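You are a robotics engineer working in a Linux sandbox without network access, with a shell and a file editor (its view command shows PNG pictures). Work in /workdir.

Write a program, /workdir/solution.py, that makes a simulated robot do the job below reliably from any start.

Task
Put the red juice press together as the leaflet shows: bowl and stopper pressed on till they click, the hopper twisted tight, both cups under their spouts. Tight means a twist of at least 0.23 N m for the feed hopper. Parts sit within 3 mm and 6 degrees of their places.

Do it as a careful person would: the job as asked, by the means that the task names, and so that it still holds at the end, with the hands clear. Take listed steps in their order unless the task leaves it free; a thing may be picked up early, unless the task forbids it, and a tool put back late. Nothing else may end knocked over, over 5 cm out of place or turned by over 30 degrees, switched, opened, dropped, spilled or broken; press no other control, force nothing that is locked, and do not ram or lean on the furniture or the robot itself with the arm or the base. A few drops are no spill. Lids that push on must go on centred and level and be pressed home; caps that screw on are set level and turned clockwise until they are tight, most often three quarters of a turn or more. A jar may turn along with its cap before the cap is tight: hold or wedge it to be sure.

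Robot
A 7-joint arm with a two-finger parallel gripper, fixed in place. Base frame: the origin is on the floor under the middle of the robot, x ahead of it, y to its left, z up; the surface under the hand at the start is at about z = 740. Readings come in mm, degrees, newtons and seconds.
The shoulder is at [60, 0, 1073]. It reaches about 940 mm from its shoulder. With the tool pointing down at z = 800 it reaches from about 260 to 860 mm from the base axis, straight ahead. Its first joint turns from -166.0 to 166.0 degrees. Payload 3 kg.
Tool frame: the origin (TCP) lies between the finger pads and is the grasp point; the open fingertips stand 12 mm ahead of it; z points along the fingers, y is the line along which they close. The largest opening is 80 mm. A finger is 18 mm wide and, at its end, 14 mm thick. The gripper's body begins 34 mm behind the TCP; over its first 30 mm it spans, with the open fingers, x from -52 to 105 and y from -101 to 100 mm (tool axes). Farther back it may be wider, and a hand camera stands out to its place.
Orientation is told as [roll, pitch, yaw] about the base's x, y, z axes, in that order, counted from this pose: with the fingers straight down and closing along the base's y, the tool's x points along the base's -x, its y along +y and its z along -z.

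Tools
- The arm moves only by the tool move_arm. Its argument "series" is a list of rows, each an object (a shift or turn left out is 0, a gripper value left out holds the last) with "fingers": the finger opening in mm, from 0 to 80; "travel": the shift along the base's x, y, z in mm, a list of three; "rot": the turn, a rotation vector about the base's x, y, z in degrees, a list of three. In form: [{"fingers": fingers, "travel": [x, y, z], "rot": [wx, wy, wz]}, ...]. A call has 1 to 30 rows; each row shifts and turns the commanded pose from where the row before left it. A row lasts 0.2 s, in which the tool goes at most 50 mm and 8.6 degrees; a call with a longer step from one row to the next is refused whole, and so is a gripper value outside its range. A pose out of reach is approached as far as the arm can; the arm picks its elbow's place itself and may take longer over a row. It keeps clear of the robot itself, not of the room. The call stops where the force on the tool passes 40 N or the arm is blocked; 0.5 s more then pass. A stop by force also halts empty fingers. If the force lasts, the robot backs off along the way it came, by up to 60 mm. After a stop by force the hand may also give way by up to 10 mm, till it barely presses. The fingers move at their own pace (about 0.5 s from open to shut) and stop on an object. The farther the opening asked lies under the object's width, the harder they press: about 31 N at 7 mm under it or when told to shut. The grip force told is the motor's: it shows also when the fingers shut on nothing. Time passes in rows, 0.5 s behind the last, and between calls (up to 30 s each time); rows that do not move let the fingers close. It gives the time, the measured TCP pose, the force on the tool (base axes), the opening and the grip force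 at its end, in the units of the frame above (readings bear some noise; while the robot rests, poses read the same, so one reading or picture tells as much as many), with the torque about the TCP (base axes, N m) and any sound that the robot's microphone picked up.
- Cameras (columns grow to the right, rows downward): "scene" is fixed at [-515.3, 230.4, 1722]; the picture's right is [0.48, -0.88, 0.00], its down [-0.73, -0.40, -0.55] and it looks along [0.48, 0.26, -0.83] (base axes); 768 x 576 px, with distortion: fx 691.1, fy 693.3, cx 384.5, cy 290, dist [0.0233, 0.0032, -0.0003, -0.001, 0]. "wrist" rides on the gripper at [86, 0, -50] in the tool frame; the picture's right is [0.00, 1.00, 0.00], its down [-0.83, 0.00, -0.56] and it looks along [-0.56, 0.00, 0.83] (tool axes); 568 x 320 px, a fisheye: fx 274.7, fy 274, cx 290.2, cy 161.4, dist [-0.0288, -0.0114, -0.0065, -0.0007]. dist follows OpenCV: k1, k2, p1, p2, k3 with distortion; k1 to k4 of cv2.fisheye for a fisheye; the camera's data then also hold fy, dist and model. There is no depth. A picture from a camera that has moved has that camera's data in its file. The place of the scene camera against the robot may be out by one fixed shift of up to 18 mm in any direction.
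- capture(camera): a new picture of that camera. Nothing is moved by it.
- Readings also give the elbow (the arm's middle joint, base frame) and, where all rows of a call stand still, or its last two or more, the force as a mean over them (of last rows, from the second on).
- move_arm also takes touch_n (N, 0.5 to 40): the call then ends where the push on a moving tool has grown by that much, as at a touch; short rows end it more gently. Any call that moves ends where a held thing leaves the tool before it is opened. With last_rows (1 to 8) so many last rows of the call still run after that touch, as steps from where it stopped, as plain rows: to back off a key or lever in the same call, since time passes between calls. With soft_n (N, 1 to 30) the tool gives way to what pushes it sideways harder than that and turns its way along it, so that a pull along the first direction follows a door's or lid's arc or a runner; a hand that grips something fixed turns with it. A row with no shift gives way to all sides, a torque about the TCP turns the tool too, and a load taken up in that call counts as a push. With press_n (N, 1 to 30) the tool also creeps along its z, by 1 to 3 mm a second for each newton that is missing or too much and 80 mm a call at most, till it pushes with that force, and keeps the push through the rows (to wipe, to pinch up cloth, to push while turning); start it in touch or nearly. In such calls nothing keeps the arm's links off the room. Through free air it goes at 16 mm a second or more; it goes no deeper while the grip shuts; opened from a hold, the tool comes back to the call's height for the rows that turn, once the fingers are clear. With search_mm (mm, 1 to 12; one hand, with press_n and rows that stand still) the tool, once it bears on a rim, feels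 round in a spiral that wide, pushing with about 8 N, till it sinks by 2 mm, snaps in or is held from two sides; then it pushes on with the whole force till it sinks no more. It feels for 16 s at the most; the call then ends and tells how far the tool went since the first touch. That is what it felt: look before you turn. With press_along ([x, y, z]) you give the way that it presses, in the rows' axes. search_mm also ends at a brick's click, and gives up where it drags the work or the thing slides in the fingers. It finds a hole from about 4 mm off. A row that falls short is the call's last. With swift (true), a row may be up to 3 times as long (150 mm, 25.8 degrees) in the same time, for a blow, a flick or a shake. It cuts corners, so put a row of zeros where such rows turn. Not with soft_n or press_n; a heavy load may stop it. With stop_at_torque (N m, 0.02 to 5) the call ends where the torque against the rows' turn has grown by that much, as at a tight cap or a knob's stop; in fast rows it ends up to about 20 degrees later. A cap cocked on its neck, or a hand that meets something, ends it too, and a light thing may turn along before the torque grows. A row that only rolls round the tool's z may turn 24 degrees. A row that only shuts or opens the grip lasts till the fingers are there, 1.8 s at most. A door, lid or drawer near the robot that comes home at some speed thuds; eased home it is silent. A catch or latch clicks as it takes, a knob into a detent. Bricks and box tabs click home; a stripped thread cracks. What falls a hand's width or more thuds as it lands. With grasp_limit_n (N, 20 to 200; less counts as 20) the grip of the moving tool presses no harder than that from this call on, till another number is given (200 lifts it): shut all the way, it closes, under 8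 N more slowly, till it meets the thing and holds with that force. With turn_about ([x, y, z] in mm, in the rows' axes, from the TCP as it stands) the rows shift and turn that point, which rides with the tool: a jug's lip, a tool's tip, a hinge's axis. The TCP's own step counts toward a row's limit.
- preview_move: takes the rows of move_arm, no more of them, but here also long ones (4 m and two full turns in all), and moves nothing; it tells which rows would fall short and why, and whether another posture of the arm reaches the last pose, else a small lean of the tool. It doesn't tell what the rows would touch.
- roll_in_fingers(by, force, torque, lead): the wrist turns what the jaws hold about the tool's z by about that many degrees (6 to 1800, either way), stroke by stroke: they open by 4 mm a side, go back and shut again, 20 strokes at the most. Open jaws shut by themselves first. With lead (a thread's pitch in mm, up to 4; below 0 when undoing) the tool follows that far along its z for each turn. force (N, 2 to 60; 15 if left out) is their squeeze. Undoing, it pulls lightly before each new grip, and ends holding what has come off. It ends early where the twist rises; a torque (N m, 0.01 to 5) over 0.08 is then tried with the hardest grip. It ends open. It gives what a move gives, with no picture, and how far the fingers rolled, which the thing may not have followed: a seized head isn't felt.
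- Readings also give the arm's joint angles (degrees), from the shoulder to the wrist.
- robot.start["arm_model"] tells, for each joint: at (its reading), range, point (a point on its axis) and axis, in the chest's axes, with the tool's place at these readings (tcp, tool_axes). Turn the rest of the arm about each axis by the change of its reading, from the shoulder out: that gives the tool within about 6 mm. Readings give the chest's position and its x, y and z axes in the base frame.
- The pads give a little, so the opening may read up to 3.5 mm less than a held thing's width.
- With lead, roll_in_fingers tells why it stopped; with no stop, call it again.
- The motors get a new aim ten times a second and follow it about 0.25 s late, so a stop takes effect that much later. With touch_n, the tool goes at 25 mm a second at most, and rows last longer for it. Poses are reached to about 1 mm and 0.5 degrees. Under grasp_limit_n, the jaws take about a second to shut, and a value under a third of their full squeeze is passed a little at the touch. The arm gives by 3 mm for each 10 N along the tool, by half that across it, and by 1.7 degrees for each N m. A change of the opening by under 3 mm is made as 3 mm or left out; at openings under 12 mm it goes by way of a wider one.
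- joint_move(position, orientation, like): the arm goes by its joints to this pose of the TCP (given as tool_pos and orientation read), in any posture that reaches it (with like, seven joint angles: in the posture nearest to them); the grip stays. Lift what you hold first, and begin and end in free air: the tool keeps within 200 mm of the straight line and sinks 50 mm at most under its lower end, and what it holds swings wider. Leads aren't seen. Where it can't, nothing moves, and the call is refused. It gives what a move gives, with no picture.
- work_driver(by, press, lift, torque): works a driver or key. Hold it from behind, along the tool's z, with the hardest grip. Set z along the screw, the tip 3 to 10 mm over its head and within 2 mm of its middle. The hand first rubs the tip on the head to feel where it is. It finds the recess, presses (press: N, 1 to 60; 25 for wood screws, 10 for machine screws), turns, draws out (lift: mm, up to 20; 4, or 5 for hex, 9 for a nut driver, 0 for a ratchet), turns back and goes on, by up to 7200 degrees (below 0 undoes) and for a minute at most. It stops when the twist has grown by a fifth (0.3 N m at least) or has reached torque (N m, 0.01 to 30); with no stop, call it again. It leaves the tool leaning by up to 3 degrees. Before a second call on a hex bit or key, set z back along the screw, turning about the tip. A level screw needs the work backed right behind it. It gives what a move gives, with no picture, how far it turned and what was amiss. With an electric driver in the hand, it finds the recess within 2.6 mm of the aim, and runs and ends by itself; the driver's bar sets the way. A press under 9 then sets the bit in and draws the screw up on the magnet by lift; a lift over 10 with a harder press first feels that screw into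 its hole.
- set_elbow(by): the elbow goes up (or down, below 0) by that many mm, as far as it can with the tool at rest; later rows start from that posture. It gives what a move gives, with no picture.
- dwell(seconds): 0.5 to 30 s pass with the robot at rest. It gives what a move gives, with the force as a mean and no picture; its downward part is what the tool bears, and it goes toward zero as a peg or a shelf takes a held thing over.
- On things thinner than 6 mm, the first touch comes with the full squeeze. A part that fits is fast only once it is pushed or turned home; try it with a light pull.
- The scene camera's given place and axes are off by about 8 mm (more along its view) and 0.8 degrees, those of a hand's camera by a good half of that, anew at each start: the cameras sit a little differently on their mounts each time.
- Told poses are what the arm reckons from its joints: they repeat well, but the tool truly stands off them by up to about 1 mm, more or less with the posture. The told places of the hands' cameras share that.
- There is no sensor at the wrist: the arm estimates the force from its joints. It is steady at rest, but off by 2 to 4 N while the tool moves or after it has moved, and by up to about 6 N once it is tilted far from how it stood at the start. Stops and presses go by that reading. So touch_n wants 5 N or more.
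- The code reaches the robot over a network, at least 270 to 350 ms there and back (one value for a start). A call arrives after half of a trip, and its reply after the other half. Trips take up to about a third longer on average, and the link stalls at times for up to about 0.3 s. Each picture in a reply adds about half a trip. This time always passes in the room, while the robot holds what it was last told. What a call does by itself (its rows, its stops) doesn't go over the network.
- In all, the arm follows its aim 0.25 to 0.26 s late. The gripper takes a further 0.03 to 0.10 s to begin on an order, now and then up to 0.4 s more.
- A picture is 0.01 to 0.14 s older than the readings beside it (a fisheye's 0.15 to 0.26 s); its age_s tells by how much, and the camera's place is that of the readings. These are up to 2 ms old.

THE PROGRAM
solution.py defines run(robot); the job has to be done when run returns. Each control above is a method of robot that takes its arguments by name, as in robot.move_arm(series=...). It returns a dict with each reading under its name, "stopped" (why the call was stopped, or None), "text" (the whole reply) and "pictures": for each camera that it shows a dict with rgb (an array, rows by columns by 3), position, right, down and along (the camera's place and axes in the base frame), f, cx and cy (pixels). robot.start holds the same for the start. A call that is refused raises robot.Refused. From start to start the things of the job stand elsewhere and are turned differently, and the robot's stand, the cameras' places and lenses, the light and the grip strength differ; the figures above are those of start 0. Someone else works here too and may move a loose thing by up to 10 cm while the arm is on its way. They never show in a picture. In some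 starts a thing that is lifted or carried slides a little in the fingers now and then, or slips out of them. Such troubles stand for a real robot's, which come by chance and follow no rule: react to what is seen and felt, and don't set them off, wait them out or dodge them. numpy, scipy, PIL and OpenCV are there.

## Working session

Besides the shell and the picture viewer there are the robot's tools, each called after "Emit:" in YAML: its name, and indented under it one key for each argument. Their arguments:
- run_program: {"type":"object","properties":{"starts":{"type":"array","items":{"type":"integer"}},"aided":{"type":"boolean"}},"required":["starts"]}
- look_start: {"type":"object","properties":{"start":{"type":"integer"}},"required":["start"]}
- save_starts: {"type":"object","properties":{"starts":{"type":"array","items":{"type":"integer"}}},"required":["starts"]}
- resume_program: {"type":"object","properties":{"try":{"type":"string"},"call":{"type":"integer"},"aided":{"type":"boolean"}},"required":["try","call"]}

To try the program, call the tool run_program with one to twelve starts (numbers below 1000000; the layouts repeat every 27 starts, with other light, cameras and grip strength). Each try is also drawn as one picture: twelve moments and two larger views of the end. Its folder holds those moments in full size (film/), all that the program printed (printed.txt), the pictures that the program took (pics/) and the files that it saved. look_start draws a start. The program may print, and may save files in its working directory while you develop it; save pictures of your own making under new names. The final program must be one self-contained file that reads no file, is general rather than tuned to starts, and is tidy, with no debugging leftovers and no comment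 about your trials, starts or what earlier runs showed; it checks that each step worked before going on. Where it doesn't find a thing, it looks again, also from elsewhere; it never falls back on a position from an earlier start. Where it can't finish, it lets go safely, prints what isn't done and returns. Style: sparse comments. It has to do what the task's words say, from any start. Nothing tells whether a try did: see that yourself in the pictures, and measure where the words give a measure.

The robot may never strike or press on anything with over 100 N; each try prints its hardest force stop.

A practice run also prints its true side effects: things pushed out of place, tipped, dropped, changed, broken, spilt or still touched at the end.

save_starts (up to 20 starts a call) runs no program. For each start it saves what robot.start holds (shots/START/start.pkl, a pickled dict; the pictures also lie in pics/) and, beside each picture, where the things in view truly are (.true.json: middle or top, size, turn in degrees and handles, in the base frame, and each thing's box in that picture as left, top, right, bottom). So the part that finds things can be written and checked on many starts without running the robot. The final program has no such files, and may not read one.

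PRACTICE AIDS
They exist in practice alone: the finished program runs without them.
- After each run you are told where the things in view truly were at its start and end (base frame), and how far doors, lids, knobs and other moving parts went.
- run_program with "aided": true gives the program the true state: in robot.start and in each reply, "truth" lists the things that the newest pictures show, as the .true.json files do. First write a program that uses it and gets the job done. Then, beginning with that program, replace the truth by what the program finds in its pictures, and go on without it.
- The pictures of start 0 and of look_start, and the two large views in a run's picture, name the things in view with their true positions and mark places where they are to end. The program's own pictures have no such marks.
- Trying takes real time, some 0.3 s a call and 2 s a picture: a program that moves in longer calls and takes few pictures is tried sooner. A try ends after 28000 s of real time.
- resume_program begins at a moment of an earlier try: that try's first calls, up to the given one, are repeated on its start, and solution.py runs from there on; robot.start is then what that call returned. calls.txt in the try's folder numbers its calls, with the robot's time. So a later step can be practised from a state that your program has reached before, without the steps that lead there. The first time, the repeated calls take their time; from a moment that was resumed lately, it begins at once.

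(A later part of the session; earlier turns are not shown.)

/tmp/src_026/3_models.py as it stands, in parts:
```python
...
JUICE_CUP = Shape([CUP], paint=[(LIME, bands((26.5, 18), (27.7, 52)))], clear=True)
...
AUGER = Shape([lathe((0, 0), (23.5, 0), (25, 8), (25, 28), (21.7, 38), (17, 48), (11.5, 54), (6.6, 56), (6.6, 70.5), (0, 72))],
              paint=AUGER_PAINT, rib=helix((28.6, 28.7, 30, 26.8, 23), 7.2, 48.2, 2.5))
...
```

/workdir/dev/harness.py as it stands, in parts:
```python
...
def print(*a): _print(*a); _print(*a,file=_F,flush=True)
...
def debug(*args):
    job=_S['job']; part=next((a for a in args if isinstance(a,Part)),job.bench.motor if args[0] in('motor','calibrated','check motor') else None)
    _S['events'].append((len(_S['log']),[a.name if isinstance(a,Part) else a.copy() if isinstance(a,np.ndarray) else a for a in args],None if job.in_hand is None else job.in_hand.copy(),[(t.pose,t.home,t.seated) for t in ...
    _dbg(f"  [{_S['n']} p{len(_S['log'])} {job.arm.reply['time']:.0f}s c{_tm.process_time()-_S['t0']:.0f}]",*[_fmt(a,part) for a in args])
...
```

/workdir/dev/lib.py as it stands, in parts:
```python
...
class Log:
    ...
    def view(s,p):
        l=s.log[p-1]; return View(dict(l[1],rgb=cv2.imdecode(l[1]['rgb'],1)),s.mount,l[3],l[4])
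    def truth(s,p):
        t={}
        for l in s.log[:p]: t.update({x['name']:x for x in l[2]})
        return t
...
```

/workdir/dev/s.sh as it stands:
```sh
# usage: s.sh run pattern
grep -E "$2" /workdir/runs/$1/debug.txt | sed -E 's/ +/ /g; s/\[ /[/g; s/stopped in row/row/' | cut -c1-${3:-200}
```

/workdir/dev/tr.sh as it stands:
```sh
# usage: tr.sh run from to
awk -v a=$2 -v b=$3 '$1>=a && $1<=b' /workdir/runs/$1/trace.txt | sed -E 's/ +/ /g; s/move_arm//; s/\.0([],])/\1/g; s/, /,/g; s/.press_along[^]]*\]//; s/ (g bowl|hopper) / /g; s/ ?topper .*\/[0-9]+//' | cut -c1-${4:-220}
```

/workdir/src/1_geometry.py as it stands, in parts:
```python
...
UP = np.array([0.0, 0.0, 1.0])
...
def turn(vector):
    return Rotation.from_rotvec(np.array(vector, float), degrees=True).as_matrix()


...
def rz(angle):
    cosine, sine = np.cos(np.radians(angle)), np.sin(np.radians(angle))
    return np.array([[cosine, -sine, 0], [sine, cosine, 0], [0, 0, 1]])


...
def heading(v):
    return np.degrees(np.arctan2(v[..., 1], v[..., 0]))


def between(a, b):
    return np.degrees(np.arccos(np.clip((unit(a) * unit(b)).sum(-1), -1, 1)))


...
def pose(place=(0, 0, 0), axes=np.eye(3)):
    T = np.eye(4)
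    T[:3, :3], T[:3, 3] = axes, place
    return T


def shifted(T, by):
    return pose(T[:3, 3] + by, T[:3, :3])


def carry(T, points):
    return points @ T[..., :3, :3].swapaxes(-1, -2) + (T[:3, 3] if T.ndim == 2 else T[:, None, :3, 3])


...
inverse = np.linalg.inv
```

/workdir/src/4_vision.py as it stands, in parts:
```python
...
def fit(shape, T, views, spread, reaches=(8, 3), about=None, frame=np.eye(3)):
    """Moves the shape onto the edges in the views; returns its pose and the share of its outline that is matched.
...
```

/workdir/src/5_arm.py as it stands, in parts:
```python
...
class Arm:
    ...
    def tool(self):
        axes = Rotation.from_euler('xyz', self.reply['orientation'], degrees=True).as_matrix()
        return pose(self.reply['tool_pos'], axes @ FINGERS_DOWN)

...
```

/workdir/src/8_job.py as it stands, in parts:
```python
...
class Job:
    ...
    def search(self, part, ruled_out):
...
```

```bash
cd /workdir; sh dev/s.sh 064_start143 "." 190 | awk 'NR>13' | head -48 | awk '!/lowered/ || NR%4==0'; echo; sh dev/s.sh 064_start143 "pusher|plan|gripped|HEARD" 190 | awk '/locate pusher/{f=1} f' | head -60
```

```text
 ELBOW [68.5, 34.9, 18.0, 95.3, -4.3, 63.6, -151.0] 53
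 [54 p18 80s c70] locate juice cup <[86.4 589.9 746.6] [11.7 -10.3 0.1] err[-1. -0.4 0.3] tilt 16/16> 0.31
 [54 p18 80s c72] plan 49 0.00 10.00 <[77.7 580. 793.9] [-131.3 4.2 -3.7]> <[463.2 462.7 801.3] [125.1 8.2 5.8]>
 [59 p19 101s c72] aim [-0.01 -0.05 -0.1 ] [0.23 0.07 -0.12]
 [59 p19 101s c72] before grasp juice cup <[86.5 589.6 746.7] [11.7 -10.3 0.1] err[-0.9 -0.7 0.4] tilt 16/16> 0.54 0.27 [0.11 -0.33 0.08]
 [59 p19 101s c72] grasp juice cup <[86.6 589.8 746.8] [11.7 -10.4 0.1] err[-0.9 -0.5 0.4] tilt 16/16>
 [63 p19 110s c72] gripped 54.80 [-0.1 -1. -0.6]
 [64 p20 110s c72] as seen juice cup <[86. 589.8 747.8] [11.4 -10.5 0.2] err[-0.6 -0.3 1.5] tilt 16/16> 0.34 [-0.25 0.1 -0.95]
 SLIDE juice cup 67 [-6. -0.3 14.2] tilt 3 z 881.0
 [70 p21 126s c73] inspect juice cup <[459.2 467. 782.1] [-0.3 7.8 -103.3] err[2.9 -6.3 10.9] tilt 7/13> 0.07 0.27 [-3.89 4.21 -2.1 ]
 [70 p21 126s c73] motor <[444.2 567.3 740.4] [0. -0. 50.1] err[-0.1 -0. 0.4] tilt 0/0 yaw 0.1> 0.51 [0.3 -0.18 0.15]
 [72 p21 130s c73] lowered 18.78 [-0.6 -1.9 1. ] True
 [79 p21 142s c73] lowered 18.68 [-2.2 -2.6 0.6] True
 [87 p21 157s c73] lowered 18.68 [-1.4 -2.1 0.3] True
 [95 p21 171s c73] lowered 19.08 [-0.1 -0.9 1.1] True
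 [103 p22 186s c73] inspect juice cup <[462.6 462.6 783.5] [-0.2 0.1 -103.3] err[1.8 -5.3 11.5] tilt 0/6> 0.25 0.25 [-0.77 1.14 -2.05]
 [103 p22 186s c73] motor <[443.9 567.3 740.3] [0. -0. 50.1] err[-0.4 -0. 0.3] tilt 0/0 yaw 0.1> 0.54 [0.05 -0.23 0.05]
 [105 p22 190s c73] lowered 18.66 [-1.5 -0.7 2.5] True
 [112 p22 202s c73] lowered 18.86 [-1.6 0.1 -2.1] True
 [120 p22 218s c73] lowered 18.96 [-1. 0.4 2.3] True
 [128 p22 233s c73] lowered 18.96 [-0.1 -0.7 1.2] True
juice cup: it does not go in
 [136 p23 250s c74] inspect juice cup <[233.8 531.8 777.4] [0.2 0.1 131.6] err[-6.1 0.8 11.4] tilt 0/6> 0.12 0.16 [2.57 0.57 -2.61]
 [138 p23 255s c74] lowered 13.94 [-1.5 0. 1.7] True
 [150 p26 275s c75] check motor <[444. 567.3 740.1] [-0. -0. 50.1] err[-0.3 -0. 0.1] tilt 0/0 yaw 0.1> 0.70
 [159 p29 300s c79] locate juice cup <[244.5 530.8 744.1] [5.7 7.3 0.1] err[0.1 0.3 0.6] tilt 9/9> 0.29
 [159 p29 300s c79] neighbour pulp cup <[391.3 282.7 742.2] [2.7 -10.4 0.2] err[0.8 -3. -2.4] tilt 11/11> 0.22 0.14
 [159 p29 300s c81] plan 49 0.00 5.00 <[250.8 526. 792.4] [142.5 2.6 3.4]> <[463.3 462.6 801.1] [-54.9 4.1 2.9]>

 [468 p94 965s c138] locate pusher <[637.8 414.7 748.3] [-0. 0. 0.] err[-0.2 0.7 0.3] tilt 0/0> 0.45
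 [468 p94 965s c139] plan 73 0.00 0.00 <[637.8 414.7 825.3] [29.8 -0. 0. ]> <[443.8 567.5 1005.1] [50.1 0. -0. ]>
 [472 p95 975s c139] before grasp pusher <[637.6 414.2 748.5] [-0. 0. 0.] err[-0.4 0.2 0.5] tilt 0/0> 0.58 0.28 [-0.19 -0.43 0.12]
 [472 p95 975s c139] grasp pusher <[637.8 414.5 748.3] [-0. 0. 0.] err[-0.2 0.5 0.3] tilt 0/0>
 [476 p95 983s c139] gripped 26.80 [-0.9 0.4 -0.3]
 [477 p96 983s c139] as seen pusher <[637.6 415.1 747.9] [0. -0.2 -0.3] err[0.5 0.1 -0.1] tilt 0/0> 0.57 [-0.53 0.42 0.01]
 SLIDE pusher 480 [-5.2 -61.4 128.7] tilt 80 z 774.0
pusher: it slipped out of the fingers
 [494 p100 1011s c146] search pusher <[649.7 397.2 765.5] [67.4 42.2 2.4] err[-0.6 0.4 -1.2] tilt 80/80> 0.29
 [504 p103 1033s c149] locate pusher <[649.7 397.4 766.2] [67.5 42.1 2.3] err[-0.7 0.5 -0.6] tilt 80/80> 0.37
 [504 p103 1033s c149] plan 74 0.00 35.00 <[691.2 332.6 783.8] [-47.9 42.9 16.8]> <[447.2 566.9 1007. ] [170.1 6. 34.5]>
 [509 p104 1045s c149] before grasp pusher <[650.6 397. 766. ] [67.5 42.1 2.3] err[0.3 0.2 -0.8] tilt 80/80> 0.42 0.24 [1. -0.37 -0.22]
 [509 p104 1045s c149] grasp pusher <[649.9 397.3 766.2] [67.9 42.6 2.5] err[-0.3 0.5 -1. ] tilt 80/80>
 [513 p104 1052s c149] gripped 26.60 [1.7 -3. -1.7]
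 [514 p105 1052s c149] as seen pusher <[650.9 396.2 765.6] [68.1 42.5 2.4] err[0.6 -0.7 -1.7] tilt 80/80> 0.36 [-0.66 0.33 -0.41]
 SLIDE pusher 518 [-225.6 -103.5 68.8] tilt 81 z 781.0
 HEARD thud 518
pusher: it slipped out of the fingers
 [532 p109 1083s c156] search pusher <[805.4 447.1 801.5] [-20.8 -11.1 -51.2] err[-30.6 -1.6 11.1] tilt 128/80> 0.12
 [541 p112 1103s c159] locate pusher <[904.4 452.2 758.6] [23. -76.2 -3.7] err[-0.7 0.3 -0.2] tilt 80/80> 0.37
 [550 p115 1115s c162] locate pusher <[903.4 452.3 759.3] [17.4 -77.6 3.1] err[-1.7 0.4 0.5] tilt 80/80> 0.35
 [550 p115 1115s c162] plan 74 0.00 35.00 <[828.9 433. 777. ] [-165.5 11.2 -43.1]> <[447.2 566.9 1007. ] [170.1 6. 34.5]>
 [555 p116 1129s c162] before grasp pusher <[903.9 451.9 758.7] [17.4 -77.6 3.1] err[-1.2 -0. -0.1] tilt 80/80> 0.69 0.28 [0.5 -0.42 -0.6 ]
 [555 p116 1129s c162] grasp pusher <[903.9 452. 758.9] [17.4 -77.7 3.1] err[-1.2 0.2 0.1] tilt 80/80>
 [559 p116 1137s c162] gripped 26.70 [0. -0.7 -0.4]
 [560 p117 1137s c162] as seen pusher <[903.8 451.7 758. ] [17. -77.8 3.1] err[-1.3 0.1 -0.8] tilt 80/80> 0.50 [-0.06 -0.2 0.62]
 [566 p118 1149s c163] inspect pusher <[445. 566.7 1010.5] [-0.1 -0.1 -20.6] err[-0.1 -0.2 1.5] tilt 0/1> 0.44 0.49 [0.81 0.04 0.36]
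 SLIDE pusher 572 [-69.3 -0.8 212.4] tilt 134 z 791.0
 HEARD thud 572
pusher: it slipped out of the fingers
 [586 p123 1179s c169] search pusher <[360.9 722.4 766. ] [63.1 -48. 3.2] err[-0.9 -0.7 -0.6] tilt 79/80> 0.37
 [595 p126 1197s c172] locate pusher <[360.7 722.7 766.3] [63.3 -48.3 3.1] err[-1.1 -0.4 -0.5] tilt 80/80> 0.34
 [595 p126 1197s c172] plan 74 0.00 50.00 <[314.8 662.2 784.3] [68. 12.1 -37.9]> <[668.7 222.3 825.9] [120. -43.3 -25. ]>
 [600 p127 1210s c173] before grasp pusher <[360.8 722.8 766.4] [63.3 -48.3 3.1] err[-1. -0.2 -0.4] tilt 80/80> 0.59 0.27 [0.11 0.17 0.08]
 [600 p127 1210s c173] grasp pusher <[360.7 722.7 766.3] [63.2 -48.3 3.1] err[-1.1 -0.4 -0.4] tilt 80/80>
 [604 p127 1218s c173] gripped 26.70 [-0.6 -1.9 -1. ]
 [605 p128 1218s c173] as seen pusher <[361. 723.4 766.3] [63.5 -48.1 3.3] err[0.3 -0.7 0.5] tilt 80/80> 0.63 [-0.47 0.15 0.5 ]
 SLIDE pusher 609 [-93. 4.4 172.2] tilt 85 z 778.0
 HEARD thud 609
pusher: it slipped out of the fingers
 [623 p132 1255s c180] search pusher <[663.8 437.7 765.7] [60.5 50.8 0. ] err[0.1 -0.4 -0.7] tilt 79/80> 0.29
 [633 p135 1276s c183] locate pusher <[663.4 437.6 766.3] [60.9 51.4 0.2] err[-0.2 -0.4 -0.5] tilt 80/80> 0.36
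 [633 p135 1276s c183] plan 74 0.00 35.00 <[712.6 378.3 783.7] [-40.9 40.7 22. ]> <[447.2 566.9 1007. ] [170.1 6. 34.5]>
 [638 p136 1288s c183] before grasp pusher <[664.3 437.6 766.3] [60.9 51.4 0.2] err[0.8 -0.4 -0.6] tilt 80/80> 0.48 0.25 [0.95 0.01 -0.04]
 [638 p136 1288s c183] grasp pusher <[663.6 437.6 766.2] [60.9 51.7 0.4] err[0.2 -0.3 -0.8] tilt 80/80>
 [642 p136 1297s c183] gripped 26.60 [1.4 -2.2 -2.2]
 [643 p137 1297s c183] as seen pusher <[664.2 437.3 766.4] [60.9 51.7 0.1] err[0.7 -0.7 -0.7] tilt 80/80> 0.35 [-0.59 0.1 -0.43]
 [649 p138 1311s c183] inspect pusher <[443.7 567.2 1011.7] [-0. -0.3 -154.8] err[-0.4 0.3 -0.3] tilt 0/0> 0.46 0.47 [0.49 -0.09 0.39]
 [668 p142 1352s c185] inspect pusher <[442.1 567.5 1011.2] [-2.1 0.5 -155.1] err[0.2 -0.5 0.2] tilt 2/2> 0.39 0.50 [-1.99 0.27 0.31]
 [670 p142 1362s c185] inserted pusher <[443.8 567.7 928.3] [0.1 0.1 -155.1] err[-0.2 -0.3 0.3] tilt 0/0> 0.54
 [681 p145 1378s c186] on press pusher <[444.4 567.1 927.9] [-0.5 -0.1 50. ] err[0.2 0.4 -0.1] tilt 0/0> 0.48 0.18
 [681 p145 1378s c186] on press pusher <[434.8 574.9 928.9] [9.3 4.7 49.9] err[-3.7 3.5 0.3] tilt 10/0> 0.34 0.08
 [681 p145 1378s c186] verify pusher <[444.4 567.1 927.9] [-0.5 -0.1 50. ] err[0.2 0.4 -0.1] tilt 0/0> 0.18 True
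 [705 p152 1419s c192] plan 19 0.00 10.00 <[213.1 610.2 770.4] [-105.5 -9.6 2.7]> <[457.7 488.2 879.2] [110.1 9.4 3.4]>
 [716 p153 1446s c193] gripped 16.80 [-0.8 -2.1 1.6]
 HEARD snap 729
```

```bash
cd /workdir; sh dev/tr.sh 064_start143 513 519 130; echo; sh dev/tr.sh 064_start143 559 573 130; echo; sh dev/tr.sh 064_start143 604 610 130; echo;  sh dev/tr.sh 064_start134 468 484 200; grep -E "^ *(47[0-9]|48[0-4]) " runs/064_start134/trace.txt | grep -o "topper.*" | head -14
```

```text
513  {} [0 0 0] t1052.5 [692,332.3,782.5] [20.5,43,-39.6] F [1.7,-3,-1.7] [0.35,0.14,0.27] o 26.6 J [15,57,5,78,50,61,33] [453,560
515  {} [ 0. 0. 25.] t1055.2 [691.4,332.5,807.1] [20.4,43,-39.6] F [0.7,1,0.2] [-0.22,0.09,0.23] o 26.6 J [15,54,5,80,50,62,34] [4
517  {} [ 0. 0. 90.] t1057.6 [691.6,332.6,896.6] [20.3,43,-39.6] F [2.1,0.3,-3.1] [0,0.21,0.32] o 26.6 J [16,45,3,83,50,67,39] [45
518  {} [-244.7 234.4 247.1] t1059.8 [632.8,411.8,967.8] [38.2,13,18.8] F [1.5,0.3,-1.2] [-0.02,0.22,-0.01] o 0.0 J [19,38,10,83,3
519  {} [0 0 0] t1061.3 [633,411.6,968] [38.2,13,18.8] F [0.5,-1.3,-2.4] [0.29,0.27,0.01] o 46.5 J [19,38,10,82,36,70,-3] [453,560

559  {} [0 0 0] t1136.8 [829.6,432.8,776.3] [0.6,44.6,-165.3] F [0,-0.7,-0.4] [-0.33,0.01,0.37] o 26.7 J [31,82,-6,44,-32,13,-134]
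561  {} [ 0. 0. 25.] t1139.3 [829.8,432.8,800.9] [0.6,44.5,-165.3] F [-1,1.4,-1.1] [-0.27,-0.14,-0.06] o 26.7 J [31,77,-6,50,-33,1
563  {} [ 0. 0. 90.] t1141.9 [830.1,432.4,891] [0.6,44.6,-165.3] F [-1,0.9,-3.5] [-0.42,-0.14,0.1] o 26.7 J [30,63,-3,60,-34,15,-1
564  {} [-382.1 134.2 223.5] t1147.0 [447.5,566.8,1114.4] [0.2,-35,170.2] F [1.7,-1.6,-3] [0.29,0.33,-0.14] o 26.7 J [32,44,28,53,
565  {'touch_n': 8} [ -0.1 0.1 -24.7] t1149.0 [448.2,566.4,1089.2] [0.2,-34.9,170.2] F [1.7,-0.6,-1.7] [0.11,0.32,0.22] o 26.7 J [
568  {} [ 0. 0. 55.] t1152.5 [447.1,567.1,1143.8] [0.2,-35,170.2] F [0.9,0,-2.7] [0.03,0.33,-0.13] o 26.7 J [33,46,29,45,12,108,-1
569  {} [ -99.2 136. -161. ] t1155.6 [348.9,702.5,983.2] [-0.1,0.1,-124.1] F [-0.2,-0.7,-0.7] [-0.12,-0.02,-0.03] o 26.7 J [52,48,
572  {} [ 0. 0. 55.] t1158.9 [347.8,702.9,1038.1] [-0.2,0.1,-124.1] F [1.4,-2.1,0.8] [0.17,0.09,-0.03] o 0.0 J [52,47,27,58,-20,80
573  {} [0 0 0] t1160.4 [348,702.8,1038.1] [-0.2,0.1,-124.1] F [1.5,-2,0.9] [0.15,0.11,-0.02] o 46.5 J [52,47,27,58,-20,80,-160] [

604  {} [0 0 0] t1218.1 [315.7,662.6,784.6] [-32.6,-24.2,75.5] F [-0.6,-1.9,-1] [-0.22,-0.09,0.18] o 26.7 J [90,50,-22,98,-53,22,5
606  {} [ 0. 0. 25.] t1220.9 [315.8,662.3,809.5] [-32.6,-24.2,75.5] F [-1.9,0.6,-0.2] [-0.32,-0.11,-0.16] o 26.7 J [90,46,-22,100,
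608  {} [ 0. 0. 310.] t1225.4 [315.8,661.7,1118.1] [-32.6,-24.1,75.5] F [0.7,0.5,-0.8] [-0.47,0.14,0.06] o 26.7 J [86,17,-13,98,-3
609  {} [ 353.9 -439.9 -173.5] t1230.2 [603.8,382.8,998.7] [-24,31.9,97.3] F [-0.9,-1.3,0.3] [-0.04,-0.03,0.15] o 0.0 J [62,26,-22
610  {} [0 0 0] t1231.7 [603.8,382.7,998.5] [-24,31.9,97.2] F [0.2,-2.3,-0.2] [0.03,-0.06,0.17] o 46.3 J [62,26,-22,101,-36,58,-41

468  {} [ 268.8 -391.5 205.6] t958.4 [361.3,402.4,1091.2] [0,-10.1,97.6] F [0.9,0.3,0.2] [0.02,0.12,0.01] o 17.0 J [45,-12,6,131,11,55,-52] [373,474,879] 37.0/0 [366,483,949] -170.0/0 
469  {'touch_n': 8} [ 0.4 -0. -180.3] t966.6 [362,402.6,909.7] [0,-10.1,97.6] F [0.5,-0.1,2.8] [0.04,-0.01,0.07] o 17.0 J [45,5,8,141,14,27,-58] [373,474,879] 37.0/0 [366,483,949] -170.0/0 
471  {} [-0.1 0.1 -9.4] t969.1 [361.4,402.8,900.7] [0,-10.1,97.1] F [0.2,1.6,1.8] [-0.13,-0.02,0.13] o 17.3 J [45,7,8,141,14,26,-57] [373,474,879] 37.0/0 [366,483,949] -170.0/0 
472  {'touch_n': 6} [ 0. 0. -29.2] t974.0 [362,402.6,885.7] [0,-10.1,97.1] F [0.6,0.4,1.4] [0.02,0.09,0.15] o 17.7 J [44,9,8,141,15,23,-58] [373,474,879] 37.0/0 [366,483,949] -170.0/0 
473  {'touch_n': 10} [ 0. 0. -20.1] t976.4 [362.2,402.2,885.3] [0,-10.1,97.1] F [0.6,0.1,0.8] [0.08,0.05,-0.02] o 17.7 J [44,9,8,142,15,23,-58] [373,474,879] 37.0/0 [366,483,949] -170.0/0 
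474  {} [1.3 0. 5. ] t978.0 [362.8,402.4,889.6] [0,-10.1,97.1] F [1.8,0.3,-1.1] [0.08,0.16,0.11] o 17.7 J [44,8,8,141,15,24,-58] [373,474,879] 37.0/0 [366,483,949] -170.0/0 
475  {'touch_n': 9} [ 0. 0. -24.7] t980.8 [362.7,402.3,885.5] [0,-10.1,97.1] F [1.7,0.8,1.9] [-0.13,0.19,0.05] o 17.7 J [44,9,8,141,15,23,-58] [373,474,879] 37.0/0 [366,483,949] -170.0/0 
476  {} [-2.6 0. 5. ] t982.4 [360,402.2,890.3] [0,-10.1,97.1] F [1,1.8,1.7] [-0.1,0.03,0.02] o 17.7 J [44,8,8,142,15,24,-58] [373,474,879] 37.0/0 [366,483,949] -170.0/0 
477  {'touch_n': 9} [ 0. 0. -24.9] t985.4 [361.1,402,885.4] [-0.2,-10.2,97.1] F [1,0.9,2.4] [-0.16,0,0.11] o 17.7 J [44,9,9,142,15,23,-58] [373,474,879] 37.0/0 [366,483,949] -170.0/0 
478  {} [1.9 1.1 5. ] t987.0 [361.8,403.6,889.8] [0.2,-9.9,97] F [-0.5,1.4,0.3] [-0.2,-0.08,0] o 17.7 J [44,8,8,141,14,24,-57] [373,474,879] 37.0/0 [366,483,949] -170.0/0 
479  {'touch_n': 9} [ 0. 0. -24.8] t989.9 [362.5,403.2,886.2] [0.2,-9.9,97] F [0,0.9,1] [-0.1,0,0.05] o 17.7 J [44,9,9,141,14,24,-57] [373,474,879] 37.0/0 [366,483,949] -170.0/0 
480  {} [-1.3 -2.3 5. ] t991.5 [361.3,401.3,890.9] [0.2,-9.9,97] F [1.7,-0.8,1.7] [0,0.15,0.18] o 17.7 J [44,8,9,142,14,24,-57] [373,474,879] 37.0/0 [366,483,949] -170.0/0 
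481  {'touch_n': 9} [ 0. 0. -25.6] t995.6 [361.7,401,880.7] [0.2,-9.9,97] F [2.3,0.2,2.4] [-0.06,0.1,0.18] o 17.7 J [44,9,9,142,14,23,-58] [373,474,879] 37.0/0 [366,483,949] -170.0/0 
482  {} [0. 2.3 5. ] t997.2 [361.7,401.6,884.3] [0.2,-9.6,96.9] F [5.2,-4.8,-0.7] [0.05,-0.06,0.15] o 17.7 J [44,9,9,141,14,24,-57] [373,474,879] 37.0/0 [366,483,949] -170.0/0 
483  {'touch_n': 9} [ 0. 0. -20.1] t1000.0 [361.8,401.6,880.7] [0.2,-9.8,96.9] F [3.5,-3,1.3] [-0.05,0.06,0.09] o 17.7 J [44,9,9,141,14,23,-57] [373,474,879] 37.0/0 [366,483,949] -170.0/0 
484  {} [ 1.3 -2.3 5. ] t1002.3 [363.1,400.7,885.6] [0.2,-9.9,97] F [1.7,0.3,0.8] [-0.03,0.1,-0.02] o 17.7 J [44,9,9,141,14,24,-58] [373,474,879] 37.0/0 [366,483,949] -170.0/0 
topper [361.0, 405.0, 889.0] 107.0/0 
topper [362.0, 404.0, 874.0] 107.0/0 
topper [362.0, 404.0, 873.0] 107.0/0 
topper [363.0, 405.0, 878.0] 107.0/0 
topper [362.0, 404.0, 874.0] 107.0/0 
topper [360.0, 404.0, 878.0] 107.0/0 
topper [361.0, 404.0, 873.0] 107.0/0 
topper [361.0, 406.0, 878.0] 107.0/0 
topper [362.0, 405.0, 874.0] 107.0/0 
topper [361.0, 403.0, 879.0] 107.0/0 
topper [361.0, 403.0, 869.0] 107.0/0 
topper [361.0, 404.0, 872.0] 107.0/0 
topper [362.0, 404.0, 869.0] 107.0/0 
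topper [363.0, 403.0, 874.0] 107.0/0 
```

```bash
cd /workdir; python - <<'E'
import glob,re,numpy as np
n=0
for f in sorted(glob.glob('/workdir/runs/0[3-6]*/debug.txt')):
    slide=None
    for l in open(f):
        if 'SLIDE' in l: slide=re.sub(' +',' ',l.strip())[6:]
        if 'as seen' in l: slide=None; q0=l.split('>')[-1].split()[0]
        if '] inspect' in l and 'err' in l:
            n+=1
            e=np.array(re.search(r'err\[(.*?)\]',l).group(1).split(),float); t=[int(x) for x in re.search(r'tilt (\d+)/(\d+)',l).groups()]
            if np.linalg.norm(e)>3.2 or abs(t[0]-t[1])>3 or slide: print(f.split('/')[-2],re.search(r'p\d+',l).group(0),l.split('inspect')[1].split('<')[0],e,t,'q',q0,*l.split('>')[-1].split()[:2],'|',slide); slide=None
print(n)
E
```

```text
035_start71 p98  stopper  [ 0.1 -0.6 -5.9] [0, 179] q 0.27 0.21 0.23 | None
035_start71 p99  stopper  [ 0.2 -0.4 -5.8] [0, 179] q 0.27 0.19 0.21 | None
035_start71 p108  stopper  [ -0.5  -0.2 -11. ] [0, 170] q 0.30 0.18 0.30 | None
035_start71 p117  pusher  [-0.6 -2.  -0.8] [0, 4] q 0.35 0.31 0.32 | None
042_start61 p66  auger  [-1.3 -0.1 -1.1] [1, 0] q 0.53 0.50 0.51 | auger 275 [-2.7 0.6 0.5] tilt 0 z 982.0
042_start62 p109  stopper  [ 1.4 -0.4  0.1] [5, 4] q 0.63 0.25 0.50 | stopper 490 [ 0.4 -0.3 3.8] tilt 4 z 786.0
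042_start98 p111  stopper  [-0.1  0.2 -4. ] [102, 101] q 0.37 0.33 0.51 | None
042_start98 p132  stopper  [-1.3 -0.9 -9.5] [12, 11] q 0.67 0.34 0.45 | None
058_start61 p29  stopper  [-1.  -0.1 -0.8] [0, 0] q 0.54 0.61 0.62 | stopper 194 [-2.1 -1.4 0.3] tilt 0 z 901.0
062_start120 p21  juice cup  [-0.1 -0.3  2.6] [1, 1] q 0.35 0.20 0.40 | juice cup 68 [-1.3 -0.6 9.9] tilt 1 z 888.0
062_start127 p39  bowl  [-1.1  0.4 -0.7] [0, 0] q 0.34 0.44 0.44 | bowl 149 [1.1 2.4 0.9] tilt 1 z 935.0
062_start127 p57  strainer  [-1.6  0.1 -0.8] [0, 0] q 0.59 0.55 0.58 | strainer 233 [ 2.2 -2.3 -0.9] tilt 0 z 1008.0
063_start130 p21  juice cup  [ 1.  -0.5  3. ] [1, 2] q 0.47 0.19 0.38 | None
064_start133 p66  auger  [-0.5 -0.9 -1.3] [3, 1] q 0.44 0.33 0.49 | auger 267 [-0.6 -0.1 2.5] tilt 7 z 985.0
064_start134 p75  auger  [ 0.5 -0.2 -1.8] [1, 0] q 0.61 0.27 0.58 | auger 308 [-0. 0.2 12.8] tilt 0 z 1022.0
064_start142 p48  wiper cage  [-2.   0.6 -0.8] [1, 1] q 0.53 0.45 0.60 | wiper cage 193 [ 2.9 0.2 -0.5] tilt 9 z 964.0
064_start142 p66  auger  [-1.1 -0.1 -1.9] [0, 0] q 0.53 0.54 0.54 | auger 273 [-2.4 0.6 -0.3] tilt 0 z 981.0
064_start142 p97  pusher  [-1.7  0.6 -1.2] [0, 0] q 0.43 0.48 0.48 | pusher 425 [-0.4 -2.8 0.9] tilt 1 z 1106.0
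064_start142 p110  stopper  [-0.3  1.2 -0.7] [0, 1] q 0.57 0.61 0.61 | stopper 478 [-2.4 -1.2 0.6] tilt 1 z 1031.0
064_start143 p21  juice cup  [ 2.9 -6.3 10.9] [7, 13] q 0.34 0.07 0.27 | juice cup 67 [-6. -0.3 14.2] tilt 3 z 881.0
064_start143 p22  juice cup  [ 1.8 -5.3 11.5] [0, 6] q 0.34 0.25 0.25 | None
064_start143 p23  juice cup  [-6.1  0.8 11.4] [0, 6] q 0.34 0.12 0.16 | None
281
```

```bash
cd /workdir; cat > dev/t39.py <<'E'
exec(open('/workdir/dev/lib.py').read())
for run,p,name,shape,h,ahead in (('064_start143',21,'juice cup',JUICE_CUP,49,0),('062_start120',21,'juice cup',JUICE_CUP,49,0),('063_start130',21,'juice cup',JUICE_CUP,49,0),('064_start134',75,'auger',AUGER,66,4),('064_start133',66,'auger',AUGER,66,4),('063_start131',21,'juice cup',JUICE_CUP,49,0)):
    L=Log(run); v=L.view(p); tool=v.tool
    e=[e for e in L.events if e[1][0]=='as seen' and e[0]<p][-1]; seen=inverse(L.view(e[0]).tool)@e[1][2]
    t=L.truth(p)[name]; hinge=carry(tool,UP*ahead),rz(heading(tool[:3,1])-90); out=[]
    for drop,tilt in [(0,0),(12,0),(12,-10),(12,10)]:
        T0=shifted(pose(hinge[0],turn(tilt*tool[:3,1]))@pose(-hinge[0])@tool@seen,-UP*drop)
        T,q=fit(shape,T0,[v],[0.3 if not drop else 3,0.3,4,0.5,4,1],(24,10,4,3),*hinge)
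        out.append(f"{q:.2f} {(carry(T,shape.middle)-t['centre']).round()} {between(T[:3,2],UP):.0f}")
    print(run,t['tilt'],*out,sep=' | ')
E
python dev/t39.py
```

```text
064_start143 | 13 | 0.27 [ 3. -6. 12.] 7 | 0.58 [-0. -0.  1.] 13 | 0.58 [-0. -0.  1.] 13 | 0.39 [ 11. -17.   6.] 13
062_start120 | 1 | 0.40 [ 0. -0.  3.] 1 | 0.49 [ 0. -0.  1.] 1 | 0.49 [ 0. -0.  1.] 1 | 0.49 [ 0. -0.  1.] 1
063_start130 | 2 | 0.38 [ 1. -1.  4.] 1 | 0.51 [ 1. -0.  1.] 1 | 0.51 [ 1. -0.  2.] 1 | 0.51 [ 1. -0.  1.] 1
064_start134 | 0 | 0.58 [ 0.  0. -1.] 1 | 0.58 [ 0.  0. -1.] 1 | 0.57 [ 0. -0. -1.] 1 | 0.58 [ 0.  0. -2.] 1
064_start133 | 1 | 0.49 [-1. -1. -2.] 3 | 0.50 [-1. -1. -2.] 2 | 0.50 [-1. -1. -2.] 4 | 0.47 [-1. -1. -2.] 2
063_start131 | 0 | 0.55 [1. 0. 1.] 0 | 0.55 [1. 0. 1.] 0 | 0.43 [ 1.  1. -1.] 2 | 0.33 [ 2. -1. -7.] 6
```

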